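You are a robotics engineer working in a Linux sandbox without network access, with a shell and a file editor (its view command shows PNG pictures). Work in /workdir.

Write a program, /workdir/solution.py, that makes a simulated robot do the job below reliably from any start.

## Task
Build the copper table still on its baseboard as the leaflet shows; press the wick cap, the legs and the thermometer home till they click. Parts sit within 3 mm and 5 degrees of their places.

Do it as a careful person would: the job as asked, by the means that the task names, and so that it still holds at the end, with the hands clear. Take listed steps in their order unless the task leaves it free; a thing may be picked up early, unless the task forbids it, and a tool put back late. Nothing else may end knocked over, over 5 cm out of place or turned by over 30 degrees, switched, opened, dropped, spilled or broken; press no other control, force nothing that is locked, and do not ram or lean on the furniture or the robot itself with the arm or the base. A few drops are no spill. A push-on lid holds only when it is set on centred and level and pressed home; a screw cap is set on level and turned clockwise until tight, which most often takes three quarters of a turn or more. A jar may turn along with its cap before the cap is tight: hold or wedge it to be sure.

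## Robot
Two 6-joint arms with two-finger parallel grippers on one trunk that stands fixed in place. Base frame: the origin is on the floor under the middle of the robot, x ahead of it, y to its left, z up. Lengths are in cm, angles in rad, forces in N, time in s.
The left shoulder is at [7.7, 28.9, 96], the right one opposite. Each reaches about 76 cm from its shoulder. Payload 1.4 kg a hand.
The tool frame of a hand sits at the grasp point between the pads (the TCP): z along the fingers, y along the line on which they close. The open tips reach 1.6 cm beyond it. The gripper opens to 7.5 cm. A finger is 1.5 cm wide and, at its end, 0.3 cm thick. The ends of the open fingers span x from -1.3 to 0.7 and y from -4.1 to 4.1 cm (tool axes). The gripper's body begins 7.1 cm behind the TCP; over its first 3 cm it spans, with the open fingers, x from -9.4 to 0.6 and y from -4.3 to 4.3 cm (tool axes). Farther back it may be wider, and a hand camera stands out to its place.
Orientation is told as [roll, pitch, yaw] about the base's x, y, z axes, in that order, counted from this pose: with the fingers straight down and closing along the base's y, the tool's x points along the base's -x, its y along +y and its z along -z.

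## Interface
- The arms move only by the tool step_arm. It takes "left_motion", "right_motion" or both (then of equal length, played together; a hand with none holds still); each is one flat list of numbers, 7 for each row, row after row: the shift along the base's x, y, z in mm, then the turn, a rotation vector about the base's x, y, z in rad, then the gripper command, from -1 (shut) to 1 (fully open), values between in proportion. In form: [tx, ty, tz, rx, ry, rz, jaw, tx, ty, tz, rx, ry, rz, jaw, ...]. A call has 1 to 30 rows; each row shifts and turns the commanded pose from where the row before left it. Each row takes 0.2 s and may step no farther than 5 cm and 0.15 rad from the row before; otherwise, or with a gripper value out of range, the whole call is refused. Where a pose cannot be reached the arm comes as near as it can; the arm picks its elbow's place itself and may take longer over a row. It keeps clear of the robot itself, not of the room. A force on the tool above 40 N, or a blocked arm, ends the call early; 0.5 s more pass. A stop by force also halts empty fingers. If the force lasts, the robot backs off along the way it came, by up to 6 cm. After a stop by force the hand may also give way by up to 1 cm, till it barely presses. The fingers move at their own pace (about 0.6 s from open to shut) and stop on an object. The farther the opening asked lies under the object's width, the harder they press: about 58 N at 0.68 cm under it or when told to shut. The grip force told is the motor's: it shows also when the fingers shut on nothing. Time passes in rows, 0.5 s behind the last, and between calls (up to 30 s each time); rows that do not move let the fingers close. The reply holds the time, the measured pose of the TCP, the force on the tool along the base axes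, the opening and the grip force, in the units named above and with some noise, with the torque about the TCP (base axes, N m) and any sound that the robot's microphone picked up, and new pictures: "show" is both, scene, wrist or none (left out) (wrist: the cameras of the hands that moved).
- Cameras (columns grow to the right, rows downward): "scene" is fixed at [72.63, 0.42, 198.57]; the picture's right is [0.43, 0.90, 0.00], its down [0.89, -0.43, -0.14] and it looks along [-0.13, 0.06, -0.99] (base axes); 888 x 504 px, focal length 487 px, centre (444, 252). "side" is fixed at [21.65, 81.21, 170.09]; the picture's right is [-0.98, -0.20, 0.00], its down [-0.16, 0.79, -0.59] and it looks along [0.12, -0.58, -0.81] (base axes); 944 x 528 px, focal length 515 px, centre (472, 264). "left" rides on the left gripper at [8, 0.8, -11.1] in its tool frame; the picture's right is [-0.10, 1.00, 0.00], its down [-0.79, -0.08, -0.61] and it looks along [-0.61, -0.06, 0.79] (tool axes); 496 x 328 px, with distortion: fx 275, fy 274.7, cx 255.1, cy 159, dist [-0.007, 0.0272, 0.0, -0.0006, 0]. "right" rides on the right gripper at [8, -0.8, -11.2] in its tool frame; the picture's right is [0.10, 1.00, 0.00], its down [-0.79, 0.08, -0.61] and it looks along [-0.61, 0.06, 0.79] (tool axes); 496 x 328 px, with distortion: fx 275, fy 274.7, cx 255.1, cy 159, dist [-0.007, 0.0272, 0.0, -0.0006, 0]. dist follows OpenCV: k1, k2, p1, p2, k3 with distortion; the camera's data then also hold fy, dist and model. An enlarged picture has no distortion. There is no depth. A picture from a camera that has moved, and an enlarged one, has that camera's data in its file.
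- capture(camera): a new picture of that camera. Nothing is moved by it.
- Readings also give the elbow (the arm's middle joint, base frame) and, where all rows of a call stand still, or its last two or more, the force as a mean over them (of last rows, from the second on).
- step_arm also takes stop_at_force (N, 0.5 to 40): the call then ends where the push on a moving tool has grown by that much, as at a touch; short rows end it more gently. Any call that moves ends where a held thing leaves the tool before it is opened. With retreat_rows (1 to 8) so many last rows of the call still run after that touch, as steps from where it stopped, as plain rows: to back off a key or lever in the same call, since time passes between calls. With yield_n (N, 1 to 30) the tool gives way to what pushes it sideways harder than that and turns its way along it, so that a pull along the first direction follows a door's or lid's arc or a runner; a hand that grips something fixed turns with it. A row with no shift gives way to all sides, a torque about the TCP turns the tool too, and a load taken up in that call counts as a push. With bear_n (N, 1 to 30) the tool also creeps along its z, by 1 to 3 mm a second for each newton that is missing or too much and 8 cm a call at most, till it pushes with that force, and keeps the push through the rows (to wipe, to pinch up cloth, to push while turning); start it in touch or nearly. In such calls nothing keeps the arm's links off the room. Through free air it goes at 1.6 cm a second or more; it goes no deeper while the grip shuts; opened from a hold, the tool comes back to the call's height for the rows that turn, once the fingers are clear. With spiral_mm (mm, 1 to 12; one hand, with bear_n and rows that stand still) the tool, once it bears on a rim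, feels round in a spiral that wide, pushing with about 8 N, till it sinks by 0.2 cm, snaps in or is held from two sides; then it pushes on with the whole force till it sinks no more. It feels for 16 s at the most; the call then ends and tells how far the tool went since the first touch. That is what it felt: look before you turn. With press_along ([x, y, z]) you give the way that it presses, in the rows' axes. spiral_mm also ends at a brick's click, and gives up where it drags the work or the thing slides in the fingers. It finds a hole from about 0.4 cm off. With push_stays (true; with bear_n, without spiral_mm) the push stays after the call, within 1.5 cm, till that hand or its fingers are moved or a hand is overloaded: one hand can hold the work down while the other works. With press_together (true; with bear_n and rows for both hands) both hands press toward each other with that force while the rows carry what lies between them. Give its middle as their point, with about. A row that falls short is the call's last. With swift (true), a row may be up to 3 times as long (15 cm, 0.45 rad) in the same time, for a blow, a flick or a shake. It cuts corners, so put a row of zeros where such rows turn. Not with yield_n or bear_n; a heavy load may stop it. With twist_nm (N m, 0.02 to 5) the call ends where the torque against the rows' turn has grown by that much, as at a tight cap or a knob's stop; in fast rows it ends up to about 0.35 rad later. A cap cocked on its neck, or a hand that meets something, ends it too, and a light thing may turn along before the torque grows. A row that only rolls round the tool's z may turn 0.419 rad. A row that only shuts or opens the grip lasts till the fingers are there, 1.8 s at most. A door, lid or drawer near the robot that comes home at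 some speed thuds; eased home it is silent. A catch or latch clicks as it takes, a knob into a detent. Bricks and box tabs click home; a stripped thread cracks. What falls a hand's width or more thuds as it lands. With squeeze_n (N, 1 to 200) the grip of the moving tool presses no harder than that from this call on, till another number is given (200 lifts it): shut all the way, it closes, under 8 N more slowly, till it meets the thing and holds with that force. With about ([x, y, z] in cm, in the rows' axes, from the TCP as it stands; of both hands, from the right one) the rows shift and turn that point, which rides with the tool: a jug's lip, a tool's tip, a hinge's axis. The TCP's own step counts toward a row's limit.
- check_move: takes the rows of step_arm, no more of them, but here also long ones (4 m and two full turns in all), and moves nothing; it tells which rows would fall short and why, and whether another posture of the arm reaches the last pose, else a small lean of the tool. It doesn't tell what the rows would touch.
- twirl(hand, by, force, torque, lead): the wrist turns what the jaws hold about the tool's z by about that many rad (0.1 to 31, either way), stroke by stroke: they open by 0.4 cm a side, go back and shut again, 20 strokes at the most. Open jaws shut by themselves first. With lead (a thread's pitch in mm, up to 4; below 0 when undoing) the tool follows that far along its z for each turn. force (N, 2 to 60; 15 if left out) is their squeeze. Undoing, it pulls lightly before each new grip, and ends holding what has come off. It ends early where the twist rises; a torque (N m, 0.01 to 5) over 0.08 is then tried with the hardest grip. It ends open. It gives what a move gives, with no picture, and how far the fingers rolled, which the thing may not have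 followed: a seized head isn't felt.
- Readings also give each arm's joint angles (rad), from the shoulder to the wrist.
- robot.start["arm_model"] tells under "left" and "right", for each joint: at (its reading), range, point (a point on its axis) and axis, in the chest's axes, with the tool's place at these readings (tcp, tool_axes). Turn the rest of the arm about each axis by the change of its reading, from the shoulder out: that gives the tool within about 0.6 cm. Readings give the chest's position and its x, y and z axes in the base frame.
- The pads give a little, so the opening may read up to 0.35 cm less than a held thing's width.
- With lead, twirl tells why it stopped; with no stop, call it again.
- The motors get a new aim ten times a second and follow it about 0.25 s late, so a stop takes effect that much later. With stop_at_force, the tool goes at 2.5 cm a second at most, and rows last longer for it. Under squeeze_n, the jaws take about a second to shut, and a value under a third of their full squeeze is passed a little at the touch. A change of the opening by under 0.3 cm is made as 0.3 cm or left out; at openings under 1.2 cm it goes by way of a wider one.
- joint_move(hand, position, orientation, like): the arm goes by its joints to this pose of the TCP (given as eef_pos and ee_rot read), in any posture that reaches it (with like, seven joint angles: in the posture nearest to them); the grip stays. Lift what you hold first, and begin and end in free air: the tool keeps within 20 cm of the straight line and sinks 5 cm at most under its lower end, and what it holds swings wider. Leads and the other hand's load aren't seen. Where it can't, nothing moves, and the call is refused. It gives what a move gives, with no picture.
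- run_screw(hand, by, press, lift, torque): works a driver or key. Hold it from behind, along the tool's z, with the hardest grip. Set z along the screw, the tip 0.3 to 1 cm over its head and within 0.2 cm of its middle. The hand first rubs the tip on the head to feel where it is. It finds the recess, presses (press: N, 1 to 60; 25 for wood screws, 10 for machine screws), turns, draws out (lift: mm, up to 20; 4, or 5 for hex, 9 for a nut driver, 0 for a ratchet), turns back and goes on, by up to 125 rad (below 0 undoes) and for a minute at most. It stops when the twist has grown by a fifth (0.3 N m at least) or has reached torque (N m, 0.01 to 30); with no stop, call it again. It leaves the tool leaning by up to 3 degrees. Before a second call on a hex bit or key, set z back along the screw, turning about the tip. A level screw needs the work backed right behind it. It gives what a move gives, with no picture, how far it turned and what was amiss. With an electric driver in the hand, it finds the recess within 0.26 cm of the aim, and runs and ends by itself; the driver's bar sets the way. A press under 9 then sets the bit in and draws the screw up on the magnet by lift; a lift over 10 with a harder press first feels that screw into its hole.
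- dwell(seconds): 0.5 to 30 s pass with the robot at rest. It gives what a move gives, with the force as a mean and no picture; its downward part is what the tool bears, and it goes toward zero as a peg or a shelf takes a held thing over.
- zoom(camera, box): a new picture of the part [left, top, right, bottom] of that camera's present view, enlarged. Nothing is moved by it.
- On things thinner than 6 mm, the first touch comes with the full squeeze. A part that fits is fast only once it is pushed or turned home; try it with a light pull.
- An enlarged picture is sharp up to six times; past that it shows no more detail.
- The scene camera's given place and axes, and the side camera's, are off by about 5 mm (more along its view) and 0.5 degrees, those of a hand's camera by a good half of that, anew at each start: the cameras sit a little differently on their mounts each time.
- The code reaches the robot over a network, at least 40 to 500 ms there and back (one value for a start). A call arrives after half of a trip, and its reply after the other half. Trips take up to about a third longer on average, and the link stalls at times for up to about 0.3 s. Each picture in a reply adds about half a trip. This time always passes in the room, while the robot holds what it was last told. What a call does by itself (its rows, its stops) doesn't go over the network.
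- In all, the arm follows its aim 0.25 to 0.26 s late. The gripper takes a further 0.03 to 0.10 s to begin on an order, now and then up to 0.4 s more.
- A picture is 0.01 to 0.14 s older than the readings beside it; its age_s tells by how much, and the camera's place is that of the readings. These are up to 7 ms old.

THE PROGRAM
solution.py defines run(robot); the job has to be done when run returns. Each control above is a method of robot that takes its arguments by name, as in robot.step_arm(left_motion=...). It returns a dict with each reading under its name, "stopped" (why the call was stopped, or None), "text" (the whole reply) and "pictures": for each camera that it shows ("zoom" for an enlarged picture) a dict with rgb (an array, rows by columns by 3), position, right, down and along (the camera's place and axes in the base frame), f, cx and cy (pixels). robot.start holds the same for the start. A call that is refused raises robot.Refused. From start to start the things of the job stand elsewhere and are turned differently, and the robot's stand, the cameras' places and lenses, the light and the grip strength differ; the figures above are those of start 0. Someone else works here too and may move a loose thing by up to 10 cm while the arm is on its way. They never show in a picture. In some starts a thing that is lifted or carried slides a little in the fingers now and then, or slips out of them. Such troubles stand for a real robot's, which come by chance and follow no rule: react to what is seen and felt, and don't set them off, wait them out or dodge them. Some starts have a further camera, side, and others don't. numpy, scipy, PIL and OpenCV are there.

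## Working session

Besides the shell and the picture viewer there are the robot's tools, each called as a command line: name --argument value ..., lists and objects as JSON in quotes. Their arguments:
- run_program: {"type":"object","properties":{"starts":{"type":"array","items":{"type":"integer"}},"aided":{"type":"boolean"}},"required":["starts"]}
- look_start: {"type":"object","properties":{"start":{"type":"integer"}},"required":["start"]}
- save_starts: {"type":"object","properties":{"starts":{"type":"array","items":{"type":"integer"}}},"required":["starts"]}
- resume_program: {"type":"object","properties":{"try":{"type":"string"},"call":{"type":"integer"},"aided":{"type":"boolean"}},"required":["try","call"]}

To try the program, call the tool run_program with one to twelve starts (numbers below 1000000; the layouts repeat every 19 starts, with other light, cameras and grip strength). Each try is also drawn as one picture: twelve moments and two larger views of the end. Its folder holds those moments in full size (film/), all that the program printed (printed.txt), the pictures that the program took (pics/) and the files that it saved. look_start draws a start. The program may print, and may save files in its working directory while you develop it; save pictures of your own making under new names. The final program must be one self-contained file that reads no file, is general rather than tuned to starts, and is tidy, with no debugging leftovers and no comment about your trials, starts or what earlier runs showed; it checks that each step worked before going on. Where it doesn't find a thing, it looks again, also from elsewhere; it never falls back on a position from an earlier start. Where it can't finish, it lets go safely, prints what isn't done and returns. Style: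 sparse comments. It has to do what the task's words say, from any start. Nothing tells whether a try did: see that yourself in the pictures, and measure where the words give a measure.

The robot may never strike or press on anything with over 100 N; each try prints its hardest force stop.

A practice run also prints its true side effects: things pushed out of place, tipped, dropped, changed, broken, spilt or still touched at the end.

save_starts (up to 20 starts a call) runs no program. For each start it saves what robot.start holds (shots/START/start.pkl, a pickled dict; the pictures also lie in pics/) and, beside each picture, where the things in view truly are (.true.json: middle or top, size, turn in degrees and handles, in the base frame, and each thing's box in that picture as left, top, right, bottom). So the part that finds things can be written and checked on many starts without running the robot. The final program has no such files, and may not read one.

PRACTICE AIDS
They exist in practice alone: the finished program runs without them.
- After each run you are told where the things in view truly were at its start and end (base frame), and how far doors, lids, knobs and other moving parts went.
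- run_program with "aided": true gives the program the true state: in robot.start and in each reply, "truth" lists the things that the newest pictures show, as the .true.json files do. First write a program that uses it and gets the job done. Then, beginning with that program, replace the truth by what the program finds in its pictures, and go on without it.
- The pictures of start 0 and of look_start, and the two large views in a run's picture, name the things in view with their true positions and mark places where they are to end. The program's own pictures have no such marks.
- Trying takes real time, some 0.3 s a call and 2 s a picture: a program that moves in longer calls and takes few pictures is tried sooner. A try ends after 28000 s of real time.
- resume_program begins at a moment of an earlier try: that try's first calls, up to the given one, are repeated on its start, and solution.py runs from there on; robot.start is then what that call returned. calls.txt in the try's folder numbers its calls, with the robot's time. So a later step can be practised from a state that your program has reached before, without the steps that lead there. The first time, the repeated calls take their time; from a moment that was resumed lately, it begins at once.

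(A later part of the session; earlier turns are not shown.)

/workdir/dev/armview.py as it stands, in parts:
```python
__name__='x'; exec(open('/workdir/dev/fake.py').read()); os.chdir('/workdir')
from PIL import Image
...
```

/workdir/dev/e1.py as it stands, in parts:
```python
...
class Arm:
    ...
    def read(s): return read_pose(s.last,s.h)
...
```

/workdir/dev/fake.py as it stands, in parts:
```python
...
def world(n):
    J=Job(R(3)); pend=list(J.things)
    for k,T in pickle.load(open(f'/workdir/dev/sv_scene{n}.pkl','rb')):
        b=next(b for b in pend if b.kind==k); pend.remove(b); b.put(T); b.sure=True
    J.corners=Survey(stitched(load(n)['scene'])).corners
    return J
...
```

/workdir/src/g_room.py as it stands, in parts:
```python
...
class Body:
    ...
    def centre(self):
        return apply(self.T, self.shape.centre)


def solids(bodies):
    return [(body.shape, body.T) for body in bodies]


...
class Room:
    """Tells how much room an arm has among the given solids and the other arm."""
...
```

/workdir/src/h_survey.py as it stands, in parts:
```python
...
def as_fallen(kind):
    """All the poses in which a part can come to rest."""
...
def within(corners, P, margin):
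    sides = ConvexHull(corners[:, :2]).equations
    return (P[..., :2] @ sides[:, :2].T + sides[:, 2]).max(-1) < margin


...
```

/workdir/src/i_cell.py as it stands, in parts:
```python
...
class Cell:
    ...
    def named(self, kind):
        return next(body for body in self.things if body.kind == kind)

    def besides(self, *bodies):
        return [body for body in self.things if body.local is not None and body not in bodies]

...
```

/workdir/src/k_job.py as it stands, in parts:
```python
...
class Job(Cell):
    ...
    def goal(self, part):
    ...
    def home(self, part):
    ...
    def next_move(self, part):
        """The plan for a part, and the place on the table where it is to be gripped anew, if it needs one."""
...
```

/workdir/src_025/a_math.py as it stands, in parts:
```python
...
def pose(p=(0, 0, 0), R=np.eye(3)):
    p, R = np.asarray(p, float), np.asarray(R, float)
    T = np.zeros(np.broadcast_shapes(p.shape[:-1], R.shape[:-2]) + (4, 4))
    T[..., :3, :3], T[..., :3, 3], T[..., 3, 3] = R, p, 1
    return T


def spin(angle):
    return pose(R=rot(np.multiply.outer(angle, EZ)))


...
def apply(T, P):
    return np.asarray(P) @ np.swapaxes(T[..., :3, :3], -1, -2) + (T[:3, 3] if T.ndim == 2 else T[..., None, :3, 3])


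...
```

```bash
cd /workdir; cat > dev/tumble.py <<'E'
__name__='x'; exec(open('/workdir/dev/fake.py').read())
if sys.argv[1]=='19':
    for k in KIT: print(k,[np.round(np.degrees(np.arccos(np.clip(T[2,2],-1,1)))) for T in as_fallen(k)])
for n in map(int,sys.argv[1:]):
    rng=np.random.default_rng(n); J=world(n); legs=[b for b in J.things if b.kind=='leg']; J.sockets=dict(zip(legs,THIRDS)); out=[]; t=time.time()
    for part in J.parts:
        k=part.kind; goal=J.goal(part); home=part.centre
        if part not in legs[1:]:
            F=as_fallen(k); F=[T for T in F if T[2,2]<0.95] if k!='ring' else F[:1]
            for _ in range(200):
                T=pose([*(home[:2]+rng.normal(0,5,2)),0])@spin(rng.uniform(0,7))@F[rng.integers(len(F))]
                P=apply(T,part.shape.points)
                if Room(solids(J.besides(part))).tree.query(P)[0].min()>0.5 and within(J.corners,P,-1).all(): break
            part.put(T); s='%s@%d,%d/%d:'%(k[:3],*part.centre[:2],np.degrees(np.arccos(np.clip(T[2,2],-1,1)))); t1=time.time()
            try:
                for i in range(4):
                    plan,place=J.next_move(part); s+='%.1f'%plan.cost
                    if place is None: break
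                    s+='>%d>'%np.degrees(np.arccos(np.clip(place[2,2],-1,1))); part.put(place)
                else: s+='LOOP'
            except Mishap: s+='FAIL'
            out.append(s+('(%ds)'%(time.time()-t1) if time.time()-t1>15 else ''))
        part.put(goal,J.named(KIT[k].on))
    print(n,*out,'%.0fs'%(time.time()-t),flush=True)
E
(timeout 560 python3 dev/tumble.py 19 20 21 22 23 24 25 26 > /tmp/f1.txt 2>&1 &); timeout 560 python3 dev/tumble.py 29 30 31 32 33 34 35 36; sleep 15; cat /tmp/f1.txt
```

```text
29 bur@22,20/145:FAIL cap@27,26/91:2.6 leg@58,-8/89:6.7>89>5.2(17s) rin@43,47/0:4.2 boi@37,55/176:FAIL sie@38,42/84:0.4 gla@61,1/180:4.9>89>0.5 coo@25,11/89:0.9 coi@31,-27/111:2.1 hea@33,-19/117:FAIL the@58,-12/70:2.1 36s
30 bur@34,23/145:FAIL cap@38,4/91:1.7>91>1.6 leg@62,-21/89:FAIL rin@62,30/0:4.3 boi@28,34/176:FAIL sie@58,50/84:0.4 gla@34,-8/89:0.8>89>0.6 coo@29,-14/89:1.0>0>0.6 coi@47,-35/111:3.4>89>0.1 hea@41,-24/117:FAIL the@66,-37/70:3.6 34s
31 bur@42,17/180:FAIL cap@31,8/91:2.8 leg@56,-17/89:7.4>89>5.3(17s) rin@66,40/0:4.4 boi@34,30/115:0.9 sie@41,37/84:0.4 gla@27,-10/180:3.1>89>0.4 coo@34,-25/89:1.0 coi@81,-48/111:FAIL hea@37,-39/116:FAIL the@64,-27/70:2.0>89>1.0 37s
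32 bur@70,16/180:FAIL cap@34,-19/91:4.0 leg@69,-8/89:FAIL rin@64,55/0:5.0 boi@41,34/176:FAIL sie@51,63/84:3.4>84>0.3 gla@45,-31/89:1.7>0>0.2 coo@34,-21/89:1.9>0>1.0 coi@72,-23/111:4.9>89>0.2 hea@47,-15/116:FAIL the@64,-3/180:6.2>89>1.1 28s
33 bur@24,-11/179:FAIL cap@57,-5/91:2.5>91>1.6 leg@49,-20/89:6.9 rin@60,20/0:4.6 boi@32,22/115:0.8 sie@34,31/180:FAIL gla@32,-23/180:4.0>89>0.5 coo@34,-49/89:0.8 coi@51,-52/175:3.0>89>0.1 hea@38,-33/117:FAIL the@20,-31/179:4.2>89>0.8 34s
34 bur@27,-8/180:FAIL cap@56,15/60:2.0 leg@55,-22/89:6.9 rin@54,28/0:4.2 boi@24,35/176:FAIL sie@38,37/135:FAIL gla@46,-44/180:3.4>89>0.8 coo@36,-25/89:0.6 coi@68,-59/90:4.6>89>0.1 hea@28,-46/117:FAIL the@59,-41/70:1.4 35s
35 bur@25,14/90:1.0 cap@31,-6/91:3.3 leg@57,-19/89:8.5>89>6.5(21s) rin@42,41/0:4.1 boi@32,33/71:0.3 sie@65,19/135:FAIL gla@20,-7/179:3.5>89>0.7 coo@30,-12/89:1.4 coi@39,-34/175:3.1>89>0.1 hea@37,-25/117:FAIL the@53,-8/180:6.4>89>0.9 46s
36 bur@32,12/90:1.4 cap@35,5/91:1.8 leg@65,-18/89:8.1>89>5.3(16s) rin@76,32/0:FAIL boi@41,31/176:FAIL sie@37,35/180:FAIL gla@36,-11/89:3.4>89>0.4 coo@33,-25/89:2.2 coi@64,12/175:6.9>89>0.3 hea@41,-10/117:FAIL the@65,-24/180:5.3>89>0.8 33s
burner [np.float64(0.0), np.float64(180.0), np.float64(145.0), np.float64(90.0)]
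cap [np.float64(0.0), np.float64(132.0), np.float64(92.0), np.float64(60.0), np.float64(180.0)]
leg [np.float64(90.0)]
ring [np.float64(0.0), np.float64(180.0)]
boiler [np.float64(0.0), np.float64(116.0), np.float64(72.0), np.float64(177.0)]
sieve [np.float64(0.0), np.float64(84.0), np.float64(136.0), np.float64(180.0)]
glass [np.float64(90.0), np.float64(0.0), np.float64(180.0)]
cooler [np.float64(90.0), np.float64(89.0), np.float64(90.0), np.float64(90.0), np.float64(90.0)]
coil [np.float64(91.0), np.float64(112.0), np.float64(175.0)]
head [np.float64(116.0), np.float64(117.0), np.float64(1.0), np.float64(117.0)]
thermometer [np.float64(180.0), np.float64(70.0)]
19 bur@59,20/90:FAIL cap@35,-9/131:2.5>91>1.5 leg@51,-12/89:7.3>89>5.3(16s) rin@55,46/0:4.2 boi@33,15/71:0.5 sie@37,47/180:FAIL gla@62,-15/89:5.3>0>0.2 coo@32,-15/89:0.8 coi@71,-36/111:4.8>89>0.1 hea@46,-12/116:FAIL the@62,-5/180:6.2>89>1.0 40s
20 bur@36,1/180:FAIL cap@45,28/60:2.2 leg@50,-18/89:FAIL rin@67,51/0:4.9 boi@45,40/71:0.4 sie@39,49/84:1.6 gla@38,-26/180:4.4>89>0.8 coo@40,-21/89:1.7>0>0.9 coi@44,-43/175:3.0>89>0.1 hea@43,-28/116:FAIL the@77,-22/70:FAIL 19s
21 bur@32,15/145:FAIL cap@31,-9/131:2.9>91>1.7 leg@60,-21/89:7.1>89>5.4(16s) rin@59,31/0:4.2 boi@39,33/115:1.3 sie@34,42/135:FAIL gla@25,-10/179:3.3>89>0.6 coo@28,-35/89:0.4 coi@58,-57/90:2.6>89>0.2 hea@36,-26/116:FAIL the@33,-54/180:4.5>89>1.0 51s
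22 bur@43,24/145:FAIL cap@62,18/60:4.0 leg@50,-26/89:6.5 rin@63,33/0:4.4 boi@34,40/71:0.3 sie@31,26/179:FAIL gla@37,3/180:3.5>89>0.3 coo@40,-14/89:0.8 coi@71,-38/90:3.8>89>0.1 hea@38,-26/116:FAIL the@65,-6/180:6.2>89>1.1 29s
23 bur@32,15/145:FAIL cap@63,-21/131:4.4>91>1.8 leg@64,-24/89:FAIL rin@49,43/0:4.2 boi@33,19/71:0.3 sie@34,49/84:1.4 gla@37,0/180:3.6>89>0.7 coo@28,-11/89:0.9 coi@70,-39/175:5.2>89>0.2 hea@41,-34/116:FAIL the@63,-17/70:3.2>89>1.0 22s
24 bur@26,-17/179:FAIL cap@21,20/60:2.7>91>2.3 leg@44,-19/89:6.6 rin@38,32/0:4.3 boi@35,42/115:2.5 sie@47,45/135:FAIL gla@55,12/89:1.2>89>0.7 coo@26,-44/89:2.8>0>0.1 coi@41,-37/111:3.4>89>0.3 hea@27,-18/117:FAIL the@21,-25/70:1.1 43s
25 bur@40,9/145:FAIL cap@38,6/91:4.0 leg@68,-5/89:FAIL rin@66,45/0:4.5 boi@41,27/71:0.7 sie@47,48/84:0.4 gla@32,-8/180:3.4>89>0.3 coo@37,-26/89:1.4>0>0.3 coi@72,0/175:6.4>89>0.3 hea@40,-22/116:FAIL the@49,-27/180:4.5>89>0.8 21s
26 bur@27,11/145:FAIL cap@25,12/180:3.4>91>1.6 leg@58,-14/89:6.5 rin@69,34/0:4.5 boi@44,35/176:FAIL sie@31,26/180:FAIL gla@73,2/180:FAIL coo@44,-33/89:1.5>0>0.3 coi@48,-44/175:3.0>89>0.2 hea@32,-29/116:FAIL the@61,-37/180:4.8>89>0.8 38s
```

```bash
cd /workdir; wc -l src/*.py; cat src/a_math.py src/c_parts.py
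```

```text
    80 src/a_math.py
   181 src/b_shapes.py
    66 src/c_parts.py
   206 src/d_view.py
    68 src/e_kin.py
   234 src/f_arm.py
   158 src/g_room.py
   107 src/h_plan.py
   207 src/h_survey.py
   235 src/i_cell.py
   431 src/k_job.py
  1973 total
import collections
import contextlib
import functools
import itertools

import cv2
import numpy as np
from scipy.sparse.csgraph import dijkstra
from scipy.spatial import ConvexHull, cKDTree
from scipy.spatial.transform import Rotation

cv2.setNumThreads(1)
DEG = np.pi / 180
EX, EY, EZ = np.eye(3)
AXES = np.r_[np.eye(3), -np.eye(3)]
norm = np.linalg.norm


# ---------------------------------------------------------------- rigid motions (cm, rad)

def unit(v):
    v = np.asarray(v, float)
    return v / (norm(v, axis=-1, keepdims=True) + 1e-12)


def rot(v):
    return Rotation.from_rotvec(v).as_matrix()


def rotvec(R):
    return Rotation.from_matrix(R).as_rotvec()


def pose(p=(0, 0, 0), R=np.eye(3)):
    p, R = np.asarray(p, float), np.asarray(R, float)
    T = np.zeros(np.broadcast_shapes(p.shape[:-1], R.shape[:-2]) + (4, 4))
    T[..., :3, :3], T[..., :3, 3], T[..., 3, 3] = R, p, 1
    return T


def spin(angle):
    return pose(R=rot(np.multiply.outer(angle, EZ)))


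def inv(T):
    R = np.swapaxes(T[..., :3, :3], -1, -2)
    return pose(-(R @ T[..., :3, 3:])[..., 0], R)


def apply(T, P):
    return np.asarray(P) @ np.swapaxes(T[..., :3, :3], -1, -2) + (T[:3, 3] if T.ndim == 2 else T[..., None, :3, 3])


def shifted(T, d):
    return pose(T[..., :3, 3] + d, T[..., :3, :3])


def nudged(T, d):
    return pose(T[:3, 3] + d[:3], rot(d[3:]) @ T[:3, :3])


def gap(A, B):
    """The shift and turn that take pose A to pose B."""
    return np.concatenate([B[..., :3, 3] - A[..., :3, 3],
                           rotvec(B[..., :3, :3] @ np.swapaxes(A[..., :3, :3], -1, -2))], -1)


def swing(a, b):
    """The shortest turn from direction a to direction b."""
    c = np.cross(a, b)
    return unit(c) * np.arctan2(norm(c), a @ b)


def wrap(a, period=2 * np.pi):
    return (a + period / 2) % period - period / 2


def heading(v):
    return np.arctan2(v[..., 1], v[..., 0])



# ---------------------------------------------------------------- the kit, as the leaflet draws it

TABLE = 74.0
BOARD_TOP, BURNER_X, PEDESTAL_X, GLASS_X = 1.8, -8.5, 4.5, 11.8
THIRDS = [5.8 * np.array([np.cos(a), np.sin(a)]) for a in np.radians([90, 210, 330])]
PEGS = (-9.25, -5.75, -2.25)


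def slab(length, width, low, high, round_off):
    corners, b = [(1, 1), (-1, 1), (-1, -1), (1, -1), (1, 1)], round_off
    levels = ((b, low), (0, low + b), (0, high - b), (b, high))
    body = Hull([(x * (length - u), y * (width - u), z) for x, y in corners[:4] for u, z in levels])
    return [body] + [Tube([(x * (length - b), y * (width - b), z) for x, y in corners], b) for z in (high - b, low + b)]


def hole(radius, z, at):
    return hoop(radius, radius + 0.01, z - 0.02, z + 0.002, at, skip=(0, 1, 2))


def baseboard():
    t = BOARD_TOP
    socket = [(0.53, t), (0.845, t), (0.845, 3.21), (0.625, 3.21), (0.53, 3.07)]
    return Shape(*slab(15.98, 7.48, 0.2, t, 0.28),
                 hoop(2.8, 2.96, t, 2.42, (BURNER_X, 0)), hoop(2.14, 2.29, t, 2.32, (GLASS_X, 0)),
                 Lathe([(0, t), (3.38, t), (3.38, 8.03), (0, 8.03)], (PEDESTAL_X, 0), skip=(2,)),
                 hoop(2.98, 3.38, 8.03, 8.87, (PEDESTAL_X, 0), notch=0.23),
                 *[Lathe(socket, p + [BURNER_X, 0], skip=(0, 4)) for p in THIRDS], grain=0.35)


def worm():
    u, turns = np.linspace(0, 1, 7)[:-1], 23.62
    ease = u + 0.78 * u * (1 - u)
    a = np.r_[2.27 * (u - 1), np.linspace(0, turns, 53), turns + 2.27 * (1 - u[::-1])]
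    r = 2.37 * np.r_[ease, np.ones(53), ease[::-1]]
    z = np.r_[2.29 + 0.39 * u, np.linspace(2.68, 6.87, 53), 7.28 - 0.41 * u[::-1]]
    funnel = [(0, 7.05), (0.25, 7.05), (0.9, 8.12), (0.94, 8.12), (0.94, 9.7), (0.85, 9.7), (0.52, 9.2), (0.52, 8.2), (0, 8.2)]
    return Shape(Tube(np.r_[[[0, 0, 0]], np.c_[r * np.cos(a), r * np.sin(a), z]], 0.282), Lathe(funnel, skip=(2, 7)))


SHAPES = {
    "baseboard": baseboard(),
    "block": Shape(*slab(11.25, 3, 0, 2.2, 0.15), *[hole(0.57, 2.2, (x, 0)) for x in PEGS]),
    "rest": Shape(box((-4.3, -4.3, 0), (4.3, 4.3, 0.55)), box((-4.3, -4.3, 0.55), (-3.2, 4.3, 1.8)), box((3.2, -4.3, 0.55), (4.3, 4.3, 1.8))),
    "leaflet": Shape(Hull([(x, y + d, z) for x in (-21.1, 21.1) for y, z in ((0, 0.1), (15.15, 26.4)) for d in (0, 0.3)],
                          [(0, 2), (4, 6), (0, 4), (2, 6)]), box((-21, 0.4, 0), (21, 19.3, 0.2), False), grain=0.7),
    "burner": Shape(Lathe([(0, 0), (2.6, 0), (2.6, 2.12), (2.12, 2.76), (1, 2.76), (1, 3.45), (0.91, 3.6), (0, 3.6)])),
    "cap": Shape(Lathe([(0, 1.1), (1.02, 1.1), (1.02, 0), (1.35, 0), (1.35, 1.39), (1.06, 1.6), (0.4, 1.6), (0.4, 2.04),
                        (0.375, 2.04), (0.375, 2.6), (0, 2.6)], skip=(1, 5), lines=[(1.355, 1.39)])),
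    "leg": Shape(Lathe([(0, 0), (0.5, 0), (0.5, 9), (0.29, 9), (0.29, 9.6), (0.1, 10), (0, 10)])),
    "ring": Shape(hoop(4.5, 6.8, 0, 0.3), *[hole(0.405, 0.3, p) for p in THIRDS]),
    "boiler": Shape(Lathe([(0, 0), (3.38, 0), (4.05, 0.5), (4.4, 2.55), (4.75, 2.55), (4.75, 2.95), (4.47, 2.95), (4.53, 4),
                           (4.3, 5), (3.6, 6), (2.5, 6.75), (2.5, 8.8), (2.44, 8.8), (2.44, 6.8), (0, 1)], skip=(3, 10, 12, 13))),
    "sieve": Shape(Lathe([(0, 0), (2.02, 0), (2.29, 0.44), (2.29, 3.42), (2.56, 3.42), (2.56, 3.56), (2.2, 3.56), (2.2, 0.2),
                          (0.2, 0.2), (0.2, 4.26), (0.635, 4.26), (0.635, 5.4), (0.5, 5.6), (0, 5.6)])),
    "glass": Shape(Lathe([(0, 0), (1.9, 0), (1.9, 4.6), (1.72, 4.6), (1.72, 0.32), (0, 0.32)], clear=True,
                         lines=[(1.92, 1.34), (1.92, 2.46), (1.92, 3.58)])),
    "cooler": Shape(Lathe([(0, 0), (2.87, 0), (2.87, 7.56), (2.9, 7.56), (2.9, 7.8), (2.82, 7.8), (2.82, 0.2), (0, 0.2)], skip=(2,)),
                    Tube([(2.8, 0, 0.71), (5.8, 0, 0.69), (6.55, 0, 0.38)], 0.28)),
    "coil": worm(),
    "head": Shape(Lathe([(0, 3), (2.6, 1.2), (2.6, 0), (2.82, 0), (2.82, 1.39), (3.43, 2.3), (3.74, 3.3), (3.59, 4.3), (3.03, 5.3),
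                         (2.01, 6.3), (1.18, 7.3), (1.08, 8), (1.08, 9.29), (0.27, 9.29), (0.27, 8), (0, 8)], skip=(1, 14)),
                  Tube([(0.8, 0, 7.9), (3.73, 0, 9.05), (7.2, 0, 9.2), (10.71, 0, 7.41), (12.64, 0, 4.7), (13, 0, 3.15), (13, 0, 0)], 0.457)),
    "thermometer": Shape(Lathe([(0, 0), (0.1, 0), (0.233, 0.4), (0.233, 3.67), (0.69, 3.67), (0.69, 4.47), (1.8, 4.47), (1.8, 5.5), (0, 5.5)])),
}
```

```bash
cd /workdir; cat src/h_plan.py
```

```text
# ---------------------------------------------------------------- the steps, and how each part is held

# on, at: its seat; gates: the heights over the seat at which it enters something; play: how far aside it may be then;
# turns: in how many turned ways it fits (36 for round parts); click: the push (N) to allow for;
# pads: (height on its axis, width there, cost) of the places to grip it
Part = collections.namedtuple("Part", "on at gates play turns click squeeze pads")
KIT = {
    "burner": Part("baseboard", (BURNER_X, 0, BOARD_TOP), [0.62], 0.11, 36, 0, 200, [(2.0, 5.2, 0)]),
    "cap": Part("burner", (0, 0, 2.76), [0.84], 0.06, 36, 14, 200, [(1.4, 2.7, 0)]),
    "leg": Part("baseboard", (BURNER_X, 0, BOARD_TOP), [1.41], 0.06, 36, 20, 200, [(5, 1, 0), (6.5, 1, 0.1), (8, 1, 0.3)]),
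    "ring": Part("baseboard", (BURNER_X, 0, BOARD_TOP + 9), [1.0], 0.13, 3, 0, 200, [(0.45, 2.3, 0)]),
    "boiler": Part("ring", (0, 0, -2.2), [2.55], 0.1, 36, 0, 200, [(8.15, 5, 0)]),
    "sieve": Part("boiler", (0, 0, 5.38), [3.1], 0.1, 36, 0, 200, [(5.1, 1.27, 0)]),
    "glass": Part("baseboard", (GLASS_X, 0, BOARD_TOP), [0.52], 0.11, 36, 0, 25, [(3.4, 3.8, 0)]),
    "cooler": Part("baseboard", (PEDESTAL_X, 0, 8.03), [0.84], 0.06, 1, 0, 200, [(5, 5.74, 0), (6.6, 5.74, 0.1)]),
    "coil": Part("cooler", (0, 0, 0.3), [7.5, 5, 1.6], 0.1, 36, 0, 200, [(9, 1.88, 0), (4.8, 5.3, 2), (0.9, 0.56, 3)]),
    "head": Part("boiler", (0, 0, 7.7), [3.3, 1.3], 0.07, 1, 0, 200, [(8.7, 2.16, 0)]),
    "thermometer": Part("head", (0, 0, 5.62), [3.67], 0.08, 36, 18, 200, [(5, 3.6, 0), (2.6, 0.47, 2)]),
}
Plan = collections.namedtuple("Plan", "cost arm hold width")
TURNS = spin(np.arange(36) * 10 * DEG)
NO_PLAN = Plan(np.inf, None, None, None)
LOOSE = 1.4


@functools.lru_cache
def holds(kind, tumbled):
    """Tool poses in a part's frame, by hold and by turn about its axis; the widths and costs of the holds."""
    lies, found = kind in ("coil", "thermometer"), []
    leans, handiest = (np.arange(-180, 180, 8), 80 if lies else 40) if lies or tumbled else (np.arange(-24, 100, 8), 12)
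    points = [(-0.3, -5.65), (-0.3, 5.65)] if kind == "ring" else [(0, 0)]
    for (z, width, cost), lean, (x, y) in itertools.product(KIT[kind].pads, leans, points):
        R = tool(0, lean * DEG)
        ways = [(0 * EZ, 0), (-0.55 * R[:, 2], 0.8)][:1 + (lies or tumbled)]
        if kind == "ring" or kind == "leg" and tumbled:
            # What lies flat on the table is pinched with the very corners of the fingertips.
            up = EZ if kind == "ring" else -np.sign(R[0, 2]) * EX
            ways = [ways[0], (up * (np.abs(up @ R) @ [0.7, 0, 1] - 0.35), 3)]
        found += [(pose([x, y, z] - R @ PAD + shy, R), width, cost + more + abs(lean - handiest) / 80) for shy, more in ways]
    if kind == "thermometer":
        found += [(pose(5 * EZ - 2.45 * R[:, 2], R), 1.03, 2) for R in tool(0, 0, [-90 * DEG, 90 * DEG])]
    poses, widths, costs = map(np.array, zip(*found))
    return TURNS @ poses[:, None], widths, costs


def holds_between(part, *poses):
    return holds(part.kind, bool(min(T[2, 2] for T in poses) < 0.95))


def opening(width):
    return np.minimum(width + LOOSE, OPEN)


def failed(arm, q):
    """How often a step has gone wrong in about this posture."""
    return sum(np.abs(q - bad).max(-1) < 0.3 for bad in arm.shunned)


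def effort(arm, room, T, width, wanted=True, push=0):
    """How awkward each tool pose is for an arm: infinite where it is out of reach or has no room."""
    q, slack = arm.solve(T)
    cost = 7 * np.maximum(0.18 - slack, 0) + 0.3 * np.abs(q[..., 4]) + 0.1 * np.abs(q[..., 5])
    cost = np.where((slack > 0.025) & wanted, cost + 1.5 * failed(arm, q), np.inf)
    ok = np.isfinite(cost)
    if push and ok.any():
        aims = arm.pressing(q[ok], push)
        free = (aims > LOW + [0, 0, CRANK + 0.1, 0, 0, 0]).all(1) & (aims < HIGH).all(1) & (trunk_gap(arm, aims) > 0.3)
        cost[ok] += np.where(free, 2 * np.abs(aims - q[ok]).max(1), np.inf)
        ok = np.isfinite(cost)
    if room is not None and ok.any():
        fingers, rest, _ = room.gaps(arm, q[ok], np.broadcast_to(width, ok.shape)[ok]).T
        crowd = 2.5 * np.maximum(0.65 - fingers, 0) + 0.6 * np.maximum(1.6 - rest, 0)
        cost[ok] += np.where((fingers > 0.08) & (rest > 0.1), crowd, np.inf)
    return cost


def best_turn(cost, turns):
    """For each hold, the least cost among the turns that leave a part looking the same."""
    return np.tile(cost.reshape(*cost.shape[:-1], turns, -1).min(-2), turns)


def way_out(arm, room, T, width, rise):
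    """The shift that takes open fingers clear of a part, if there is one and the hand can also rise."""
    back = -T[:3, 2]
    ways = unit([back, 2 * back + EZ, back + EZ, back + 2.5 * EZ, EZ, back - 0.4 * EZ, EZ]) * np.r_[np.full(6, 4.5), rise][:, None]
    q, slack = arm.solve(shifted(T, ways[:, None] * np.linspace(0.2, 1, 5)[:, None]))
    gaps = room.gaps(arm, q, width)
    score = np.minimum(gaps[..., 0], 0.6).mean(1) + 0.3 * gaps[:, -1, :2].min(1) - 0.02 * np.arange(7)
    ok = (slack.min(1) > 0.01) & (gaps[..., :2].min((1, 2)) > 0.05)
    if slack[-1].min() > 0.01 and gaps[-1, :, 1].min() > 0.05 and ok[:-1].any():
        return ways[np.argmax(np.where(ok, score, -9)[:-1])]


SIGHT = unit([-0.4, 0, 0.92])


def vantages(arm, room, point, ranges, lowest=0):
    """Postures with room to spare from which a hand's camera has the point in clear view, and where that camera is."""
    yaw, lean, far = np.reshape(np.meshgrid(np.arange(24) * 15 * DEG, np.arange(-12, 73, 12) * DEG, ranges), (3, -1))
    R = tool(yaw, lean)
    eye = point - R @ SIGHT * far[:, None]
    T = pose(eye - R @ arm.mount[:3, 3], R)
    q, slack = arm.solve(T)
    ok = (slack > 0.1) & (np.minimum(T[:, 2, 3], eye[:, 2] - 2) > lowest)
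    ok[ok] = room.gaps(arm, q[ok], arm.jaw).min(-1) > 1.9
    return q[ok], eye[ok]
```

```bash
cd /workdir; cat src/k_job.py
```

```text
# ---------------------------------------------------------------- the job

class Job(Cell):
    def __init__(self, robot):
        super().__init__(robot)
        self.parts, self.sockets = [body for kind in KIT for body in self.things if body.kind == kind], {}

    def goal(self, part):
        kit = KIT[part.kind]
        T = pose(apply(self.named(kit.on).T, kit.at), self.board.T[:3, :3]) @ pose([*self.sockets.get(part, (0, 0)), 0])
        funnel = self.named("coil")
        if part.kind == "head" and self.board.bears(funnel):
            T = shifted(T, (self.named("sieve").centre - T[:3, 3]) * [0.5, 0.5, 0])
            T = T @ spin(np.clip(heading(apply(inv(T) @ funnel.T, 9 * EZ)), -2 * DEG, 2 * DEG))
        return T

    def home(self, part):
        kit = KIT[part.kind]
        if not (part.sure and part.parent is self.named(kit.on)):
            return False
        if kit.click:
            return part.clicked
        off = inv(self.goal(part)) @ part.T
        turn = 0 if kit.turns == 36 else wrap(heading(off[:, 0]), 2 * np.pi / kit.turns)
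        return norm(off[:3, 3]) < 0.3 and off[2, 2] > np.cos(4.5 * DEG) and abs(turn) < 4.5 * DEG

    @contextlib.contextmanager
    def foreseen(self, part):
        """For a while, things stand as they will when a part's turn has come."""
        before = [(p, p.parent, p.local) for p in self.parts[:self.parts.index(part)] if not self.board.bears(p)]
        for p, _, _ in before:
            p.put(self.goal(p), self.named(KIT[p.kind].on))
        yield self.goal(part)
        for p, parent, local in before:
            p.parent, p.local = parent, local

    def demands(self, part, T):
        """How far a part has to rise to come free of a place, and how hard it is pressed there."""
        kit = KIT[part.kind]
        seated = norm((T - self.goal(part))[:2, 3]) < 1.5
        return (kit.gates[0] + 1.5, kit.click) if seated else (3, 0)

    def options(self, T, held, room, wanted=(True, True), push=0):
        G, widths, _ = held
        return np.array([effort(arm, room, T @ G, opening(widths)[:, None], w, push) for arm, w in zip(self.arms, wanted)])

    def room(self, part, T):
        return Room(solids(self.besides(part)) + [(part.shape, T)])

    def choose(self, part, start, goal):
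        """The cost, arm, hold and width that take a part from one pose to another."""
        G, widths, costs = held = holds_between(part, start, goal)
        here, there, turns, (rise, push) = self.room(part, start), self.room(part, goal), KIT[part.kind].turns, self.demands(part, goal)
        pick = self.options(start, held, here, np.isfinite(best_turn(self.options(goal, held, None), turns)))
        put = self.options(goal, held, there, np.isfinite(best_turn(pick, turns)), push)
        for _ in range(60):
            total = pick + best_turn(put, turns) + costs[:, None]
            a, h, t = np.unravel_index(np.argmin(total), total.shape)
            if np.isinf(total[a, h, t]):
                break
            same = np.arange(t, t + 36, 36 // turns) % 36
            u, arm, width = same[np.argmin(put[a, h, same])], self.arms[a], opening(widths[h])
            if way_out(arm, here, start @ G[h, t], width, self.demands(part, start)[0]) is None:
                pick[a, h, t] = np.inf
            elif way_out(arm, there, goal @ G[h, u], width, rise) is None:
                put[a, h, u] = np.inf
            else:
                return Plan(total[a, h, t], arm, G[h, t], widths[h])
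        return NO_PLAN

    def free_places(self, part, flat):
        """Poses in which a part can be set down between the other things, and how cramped each is."""
        yaws = [0] if KIT[part.kind].turns == 36 and flat[2, 2] > 0.95 else np.arange(12) * 30 * DEG
        if part.kind == "ring" and self.named("rest").sure and flat[2, 3] > TABLE + 1.5:
            return shifted(self.named("rest").T, 1.8 * EZ) @ spin(yaws), 0 * yaws
        others = np.concatenate([apply(b.T, b.shape.points) for b in self.besides(part)])[:, :2]
        radius = norm(apply(flat, part.shape.points)[:, :2], axis=1).max()
        spots = np.reshape(np.mgrid[20:75:3.0, -55:56:3.0], (2, -1)).T
        clear = np.where(within(self.corners, spots, -radius - 3), cKDTree(others).query(spots)[0] - radius, 0)
        spots, clear = spots[clear > 1.5], clear[clear > 1.5]
        places = np.array([pose([*p, 0]) @ spin(yaw) @ flat for p in spots for yaw in yaws]).reshape(-1, 4, 4)
        return places, np.repeat(0.25 * np.maximum(5 - clear, 0), len(yaws))

    def detour(self, part, flat, goal):
        """The best way to a goal with a new grip on the table between: its cost, the first plan and that place."""
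        G, _, costs = held = holds_between(part, part.T, flat)
        places, rough = self.free_places(part, flat)
        with self.foreseen(part):
            last = self.options(goal, held, self.room(part, goal), push=self.demands(part, goal)[1])
        upright = (np.abs((flat @ G)[..., 2, 1]) < 0.1) & ((flat @ G)[..., 2, 2] < -0.5)
        for end in self.options(part.T, held, self.room(part, part.T)), last:
            known = np.where(upright, best_turn(end, KIT[part.kind].turns) + costs[:, None], np.inf)
            least = np.full(len(places), np.inf)
            for arm, cost in zip(self.arms, known):
                ok = np.isfinite(cost)
                for hold, c in list(zip(G[ok], cost[ok]))[::ok.sum() // 150 + 1]:
                    least = np.minimum(least, c + effort(arm, None, places @ hold, 0))
            rough = rough + least
        best = (np.inf, NO_PLAN, None)
        for _ in range(12):
            if not np.isfinite(rough).any() or rough.min() + 0.5 > best[0]:
                break
            T = places[np.argmin(rough)]
            rough = rough + 1.5 * (norm(places[:, :3, 3] - T[:3, 3], axis=1) < 7) * (places[:, :3, 2] @ T[:3, 2] > 0.8)
            first = self.choose(part, part.T, T)
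            if first.arm:
                with self.foreseen(part):
                    best = min(best, (first.cost + self.choose(part, T, goal).cost, first, T), key=lambda way: way[0])
        return best

    def next_move(self, part):
        """The plan for a part, and the place on the table where it is to be gripped anew, if it needs one."""
        goal, flats = self.goal(part), as_set_down(part.kind)
        plan = self.choose(part, part.T, goal)
        if plan.cost < 3.5:
            return plan, None
        places, cramped = self.free_places(part, flats[0])
        handy = places[np.argsort(cramped + 0.1 * norm(np.abs(places[:, :2, 3]) - [38, 22], axis=1))[:1]]
        for end, flat in [(goal, flat) for flat in flats] + [(end, flat) for end in handy for flat in flats[1:]]:
            cost, first, place = self.detour(part, flat, end)
            if cost + 0.5 < plan.cost:
                return first, place
            if plan.arm:
                return plan, None
        raise Mishap("neither hand can bring the %s to its place" % part.kind)

    def spot(self, arm, part, shift, turn):
        """Measures a part that stands or lies with a hand's camera."""
        view = arm.look(part.centre, part.shape.radius + 2 * shift + 0.5)
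        F = pose(part.centre)
        fit = seek([view], [(part.shape, inv(F) @ part.T)], F, doubt_at_rest(part.T, shift, turn), self.hiding(arm, part))
        if fit.score < CLEAR:
            part.sure = False
            raise Mishap("the %s is not where it was" % part.kind)
        part.put(fit.T @ inv(F) @ part.T)

    def take(self, part, plan):
        (arm, G, width), rise = plan[1:], self.demands(part, part.T)[0]
        back = way_out(arm, self.room(part, part.T), part.T @ G, opening(width), rise)
        arm.jaw = opening(width)
        self.travel(arm, arm.solve(shifted(part.T @ G, back))[0])
        self.spot(arm, part, 0.5, 3)
        arm.reach(shifted(part.T @ G, back), 0.3, 1)
        arm.reach(part.T @ G, 0.2, 2)
        self.spot(arm, part, 0.15, 1)
        arm.reach(part.T @ G, 0.12, 5)
        if norm(gap(arm.T, part.T @ G)[:3]) > 0.6:
            raise Mishap("the %s hand does not get to the %s" % (arm.name, part.kind))
        if balls(arm, arm.q, width)[:, 2].min() < TABLE + 0.5:
            arm.lower(0.3, 0.15)
        arm.grip(0, squeeze_n=KIT[part.kind].squeeze)
        if abs(arm.width + 0.12 - width) > min(0.45, 0.5 * width):
            part.sure = False
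            arm.grip(opening(width))
            raise Mishap("the fingers have not closed on the %s" % part.kind)
        held = inv(arm.T) @ part.T
        part.parent, part.local, part.width = arm, shifted(held, -EY * apply(held @ G, PAD)[1]), arm.width
        arm.load, arm.refuge = part, None
        arm.reach(shifted(arm.T, rise * EZ), 0.6, 2)
        self.gauge(arm, [arm.look(part.centre, part.shape.radius + 2)], 0.25, 4)

    def gauge(self, arm, views, shift, turn):
        """Measures how a part sits in the fingers; tells whether it is seen there."""
        part, F, wide = arm.load, arm.T @ pose(PAD), turn >= 3
        prior = belief([shift, min(shift, 0.1), shift], [min(turn / 2, 2), turn, min(turn / 2, 2)], F[:3, :3])
        hiding = solids(self.besides(part)) + screens(arm, len(views) == 1)
        if part.kind == "cooler" and wide:
            part.put(respun(views, part, hiding), arm)
        group = [(part.shape, inv(F) @ part.T)]
        fit = seek(views, group, F, prior, hiding, list(F @ pose(R=rot(np.outer(np.arange(-4, 5) / 2 * turn * DEG, EY)))) if turn > 5 else None)
        if wide and (fit.score < 0.45 or part.kind == "leg"):
            down, most = unit(-F[2, :3] * [1, 0, 1]), 70 if fit.score < 0.45 else 7
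            slid = [F @ pose(R=rot(a * DEG * EY)) @ pose(d * down) for a in range(-most, most + 1, 7) for d in np.arange(-0.5, 3.1, 0.5)]
            rivals = [seek(views, group, T, prior, hiding) for T in likeliest(views[0], group, slid, hiding, 0.7, 5)]
            fit = max([fit, *rivals], key=lambda rival: merit(rival) + 3 * (rival is fit))
        if fit.score > 0.24:
            part.put(fit.T @ inv(F) @ part.T, arm)
        return fit.score > 0.24

    def measure(self, arm, watcher, goal, wide=False):
        """The shift and turn that would take the part in the hand to the goal."""
        part = arm.load
        focus, radius = part.centre - EZ, part.shape.radius + (4 if wide else 2)
        own, across = (self.register(camera, focus, radius) for camera in (arm, watcher))
        views, both, slide = [across], own.tied and across.tied, (0.3, 3) if wide else (0.15, 1.5)
        if not both:
            seen = self.gauge(arm, [own], *slide)
            views += [self.register(camera, focus, radius + 2) for camera in self.fixed if camera is not watcher]
        if not any(view.tied for view in (own, *views)):
            raise Mishap("the still is not where it was")
        # The hand's own camera tells little along its line of sight.
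        F = pose(part.centre)
        prior = belief([0.03, 0.03, 0.25], 0.2, rot(swing(EZ, part.centre - own.eye))) if own.tied else belief(0.25, 0.7)
        move = seek([v for v in views if v.tied], [(part.shape, inv(F) @ part.T)], F, prior, self.hiding(watcher, part)).T @ inv(F)
        arm.drift, own.T = move @ arm.drift, move @ own.T
        if both:
            seen = self.gauge(arm, [own, across], *slide)
        if not seen:
            raise Mishap("the %s is not seen in the fingers" % part.kind)
        return gap(part.T, goal)

    def aim(self, arm, goal):
        """The goal, turned to suit the arm that holds the part, and the way out for its fingers, if there are any."""
        part = arm.load
        goals, (rise, push) = goal @ TURNS[::36 // KIT[part.kind].turns], self.demands(part, goal)
        room, width = self.room(part, goal), opening(arm.width)
        cost = effort(arm, room, goals @ inv(part.local), width, push=push)
        for i in np.argsort(cost)[:np.isfinite(cost).sum()]:
            back = way_out(arm, room, goals[i] @ inv(part.local), width, rise)
            if back is not None:
                return goals[i], back

    def carry(self, arm, goal):
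        """Brings the part in the hand over a place, allowing for any slide on the way."""
        part = arm.load
        for _ in range(3):
            aimed, held = self.aim(arm, goal), part.local
            if not aimed:
                raise Mishap("the %s cannot be set in as it is held" % part.kind)
            turned, back = aimed
            self.travel(arm, arm.solve(shifted(turned, self.demands(part, goal)[0] * EZ) @ inv(held))[0])
            self.gauge(arm, [arm.look(part.centre, part.shape.radius + 2)], 0.4, 8)
            if norm(gap(held, part.local) * [1, 1, 1, 8, 8, 8]) < 0.6:
                break
        return turned, back

    def post(self, arm, goal):
        """Brings the other hand's camera to where it sees the part and its seat from the side."""
        part, watcher, (rise, push) = arm.load, self.other(arm), self.demands(arm.load, goal)
        T, placed = goal @ inv(part.local), shifted(goal, KIT[part.kind].gates[0] * EZ)
        q, focus = arm.solve(T)[0], placed[:3, 3] + 0.5 * EZ
        postures, eyes = vantages(watcher, Room(solids(self.besides()), arm, q), focus, (24, 31, 39, 48))
        for busy in *arm.solve(shifted(T, np.array([rise * EZ, -4.5 * T[:3, 2]])))[0], arm.pressing(q, push):
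            ok = Room([], arm, busy).gaps(watcher, postures, watcher.jaw).min(-1) > 1.5
            postures, eyes = postures[ok], eyes[ok]
        hiding = solids(self.besides(part)) + screens(arm, False, arm.solve(placed @ inv(part.local))[0])
        own = unit(focus - (T @ arm.mount)[:3, 3])
        return watcher if self.watch(watcher, postures, eyes, part, placed, focus, own, hiding) else self.fixed[-1]

    def enter(self, arm, watcher, goal):
        """Lines the part up as it glides down to each opening, and lowers it; tells whether it went into the last."""
        part, kit = arm.load, KIT[arm.load.kind]
        for gate in kit.gates:
            high = (part.T - goal)[2, 3] - gate
            if high > 1.3 and not arm.lower(high - 1, 0.7):
                return False
            for i, hover in enumerate((0.6, 0.4, 0.3, 0.25, 0.25, 0.25)):
                arm.trim(shifted(goal, (gate + hover) * EZ) @ inv(part.local), part.local[:3, 3])
                d = self.measure(arm, watcher, goal)
                if norm(d[:2]) < kit.play * (0.7 + 0.15 * i) and norm(d[3:5 + (kit.turns < 36)]) < 1.2 * DEG:
                    break
            if norm(d[:2]) > 0.3:
                return False
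        arm.lower((part.T - goal)[2, 3], 0.4)
        for _ in range(2):
            d = self.measure(arm, watcher, goal)
            if -d[2] < kit.gates[-1] - 0.25:
                return norm(d[:2]) < 0.4
            arm.bear(arm.T, 3)
        return False

    def press(self, arm, watcher, goal):
        """Bears on the part, in ever firmer strokes if it is one that clicks; tells whether it is home."""
        part, click, heard = arm.load, KIT[arm.load.kind].click, self.link.clicks
        T = shifted(arm.T, EZ * (goal - part.T)[2, 3] / 2)
        with contextlib.suppress(Mishap):
            arm.bear(T, 3)
            for force in range(click - 4, 31, 5) if click else ():
                T = shifted(T, EZ * (arm.T - T)[2, 3] / 2)
                if self.link.clicks > heard or not arm.stroke(T, force):
                    break
            arm.bear(arm.T, 0)
            arm.relax()
        if click and self.link.clicks > heard:
            part.put(goal, arm)
            return True
        return -self.measure(arm, watcher, goal)[2] < (0.05 if click else min(0.55 * KIT[part.kind].gates[-1], 0.5))

    def release(self, arm, back, parent=None):
        part, width = arm.load, opening(arm.width)
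        arm.line(arm.T)
        part.put(part.T, parent)
        part.clarity, arm.load, arm.refuge = 0, None, shifted(arm.T, back)
        arm.grip(width)
        arm.reach(arm.refuge, 0.6, 1)

    def set_down(self, arm, place):
        part = arm.load
        place, back = self.carry(arm, place)
        arm.reach(shifted(place, 3 * EZ) @ inv(part.local), 0.2, 2)
        arm.lower(3.6, 0.4)
        self.release(arm, back)
        part.put(grounded(part.shape, shifted(place, (part.T - place)[:3, 3] * [1, 1, 0]), 1.2))
        self.spot(arm, part, 0.4, 4)

    def put_aside(self, arm):
        """Sets the part in the hand down wherever its hold allows, if need be from a finger's width up."""
        part, ways = arm.load, []
        flats = as_set_down(part.kind)
        for flat in flats + [shifted(flat, EZ) for flat in flats] + [resting(part.kind, part.T[:3, :3])]:
            places, cost = self.free_places(part, flat)
            cost = cost + effort(arm, None, places[:, None] @ TURNS[::max(3, 36 // KIT[part.kind].turns)] @ inv(part.local), 0).min(1)
            cost = cost + norm(places[:, :3, 3] - self.board.centre, axis=1) / 40
            for place in places[np.argsort(cost)[:np.isfinite(cost).sum()]][:60:3]:
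                if len(ways) < 6 and self.aim(arm, place):
                    with self.foreseen(part) as goal:
                        ways.append((self.choose(part, place, goal).cost, place))
            if ways:
                return self.set_down(arm, min(ways, key=lambda way: way[0])[1])
        raise Mishap("there is no place to set the %s down" % part.kind)

    def shift(self, part, plan, place):
        self.take(part, plan)
        self.set_down(plan.arm, place)
        self.park()

    def prepare(self, part):
        """Moves a part now if the still, once it is built up, would be in the way."""
        flat = as_set_down(part.kind)[0]
        with self.foreseen(part) as goal:
            later = self.choose(part, part.T, goal).cost
            later = min(later, self.detour(part, flat, goal)[0]) if later > 3.5 else later
        if later > 3.5:
            cost, plan, place = self.detour(part, flat, goal)
            if cost + 1 < later:
                self.shift(part, plan, place)

    def fetch(self, part):
        """Takes a part in a hold that suits its seat, by way of other places on the table if need be."""
        for _ in range(4):
            plan, place = self.next_move(part)
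            if place is None:
                return self.take(part, plan)
            self.shift(part, plan, place)
        raise Mishap("the %s does not come to lie handily" % part.kind)

    def seat(self, arm):
        part, kit = arm.load, KIT[arm.load.kind]
        goal, back = self.carry(arm, self.goal(part))
        for attempt in range(4):
            if attempt % 2 == 0:
                watcher = self.post(arm, goal)
            if norm(self.measure(arm, watcher, goal, True)[3:]) > 14 * DEG:
                raise Mishap("the %s has turned in the fingers" % part.kind)
            arm.reach(shifted(goal, (kit.gates[0] + 1) * EZ) @ inv(part.local), 0.2, 2)
            if self.enter(arm, watcher, goal) and self.press(arm, watcher, goal):
                break
            arm.line(shifted(arm.T, (kit.gates[0] + 1.3 - (part.T - goal)[2, 3]) * EZ))
            self.other(arm).shunned.append(self.other(arm).q)
        else:
            raise Mishap("the %s does not go in" % part.kind)
        part.clicked, arm.shunned, self.other(arm).shunned = kit.click > 0, [], []
        self.release(arm, back, self.named(kit.on))
        views = [self.register(camera, part.centre, part.shape.radius + 2, part) for camera in self.arms + self.fixed]
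        F = pose(part.centre)
        fit = seek([v for v in views if v.tied], [(part.shape, inv(F) @ part.T)], F, belief(0.2, 2), solids(self.besides(part)) + screens(arm, True))
        part.sure = fit.score > 0.25
        if part.sure:
            part.put(fit.T @ inv(F) @ part.T, part.parent)
        self.park(self.other(arm), arm)
        return gap(goal, part.T)

    def recover(self):
        """Gets both hands clear after a mishap, and notes a part that has left the fingers."""
        for arm in self.arms:
            part = arm.load
            with contextlib.suppress(Mishap):
                arm.relax()
            if np.abs(PARK[arm.name] - arm.q).max() > 0.15:
                arm.shunned.append(arm.q)
                with contextlib.suppress(Mishap):
                    arm.reach(shifted(arm.T, 2.5 * EZ) if arm.refuge is None else arm.refuge, 0.6, 1)
            if part and arm.width < part.width - min(0.6, 0.6 * part.width):
                part.put(shifted(as_set_down(part.kind)[0], part.centre * [1, 1, 0]))
                part.sure, arm.load, arm.jaw = False, None, OPEN
            arm.refuge = None

    def advance(self, part, failures):
        """One try at the next step."""
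        for body in self.board, part:
            if body.local is None or self.calibrated and not body.sure:
                raise Mishap("the %s is not to be found" % body.kind)
        if not self.calibrated:
            self.calibrate()
            far_first = sorted(THIRDS, key=lambda p: -apply(self.board.T, [*p, 0])[0])
            self.sockets = dict(zip((p for p in self.parts if p.kind == "leg"), far_first))
            return
        for arm in self.arms:
            if arm.load and (arm.load is not part or failures % 2 == 0 or not self.aim(arm, self.goal(part))):
                self.put_aside(arm)
                self.park()
        if any(part.bears(p) and not p.clicked for p in self.parts if p is not part):
            raise Mishap("the %s has shifted under the parts on it" % part.kind)
        if not isinstance(part.parent, Arm):
            if failures < 4 and part.kind in ("burner", "ring") and all(p.sure for p in self.parts):
                for later in self.parts[self.parts.index(part) + 1:]:
                    self.prepare(later)
            self.fetch(part)
        self.seat(part.parent)

    def build(self):
        """Works through the steps; gives the parts that are not in place."""
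        tries = collections.Counter()
        while True:
            part = next((part for part in self.parts if not self.home(part)), self.board)
            tries[part] += 1
            if tries[part] > 8:
                break
            try:
                self.park()
                self.glance()
                self.search()
                part = next((part for part in self.parts if not self.home(part)), None)
                if part is None:
                    return []
                self.advance(part, tries[part] - 1)
            except Mishap as mishap:
                print("Trying again, as %s." % mishap)
                self.recover()
        for arm in self.arms:
            with contextlib.suppress(Mishap):
                if arm.load:
                    self.put_aside(arm)
                self.park(arm)
        return [part for part in self.parts if not self.home(part)]


def run(robot):
    left = Job(robot).build()
    print("Not in place: %s." % ", ".join(part.kind for part in left) if left else "The still is built.")
```

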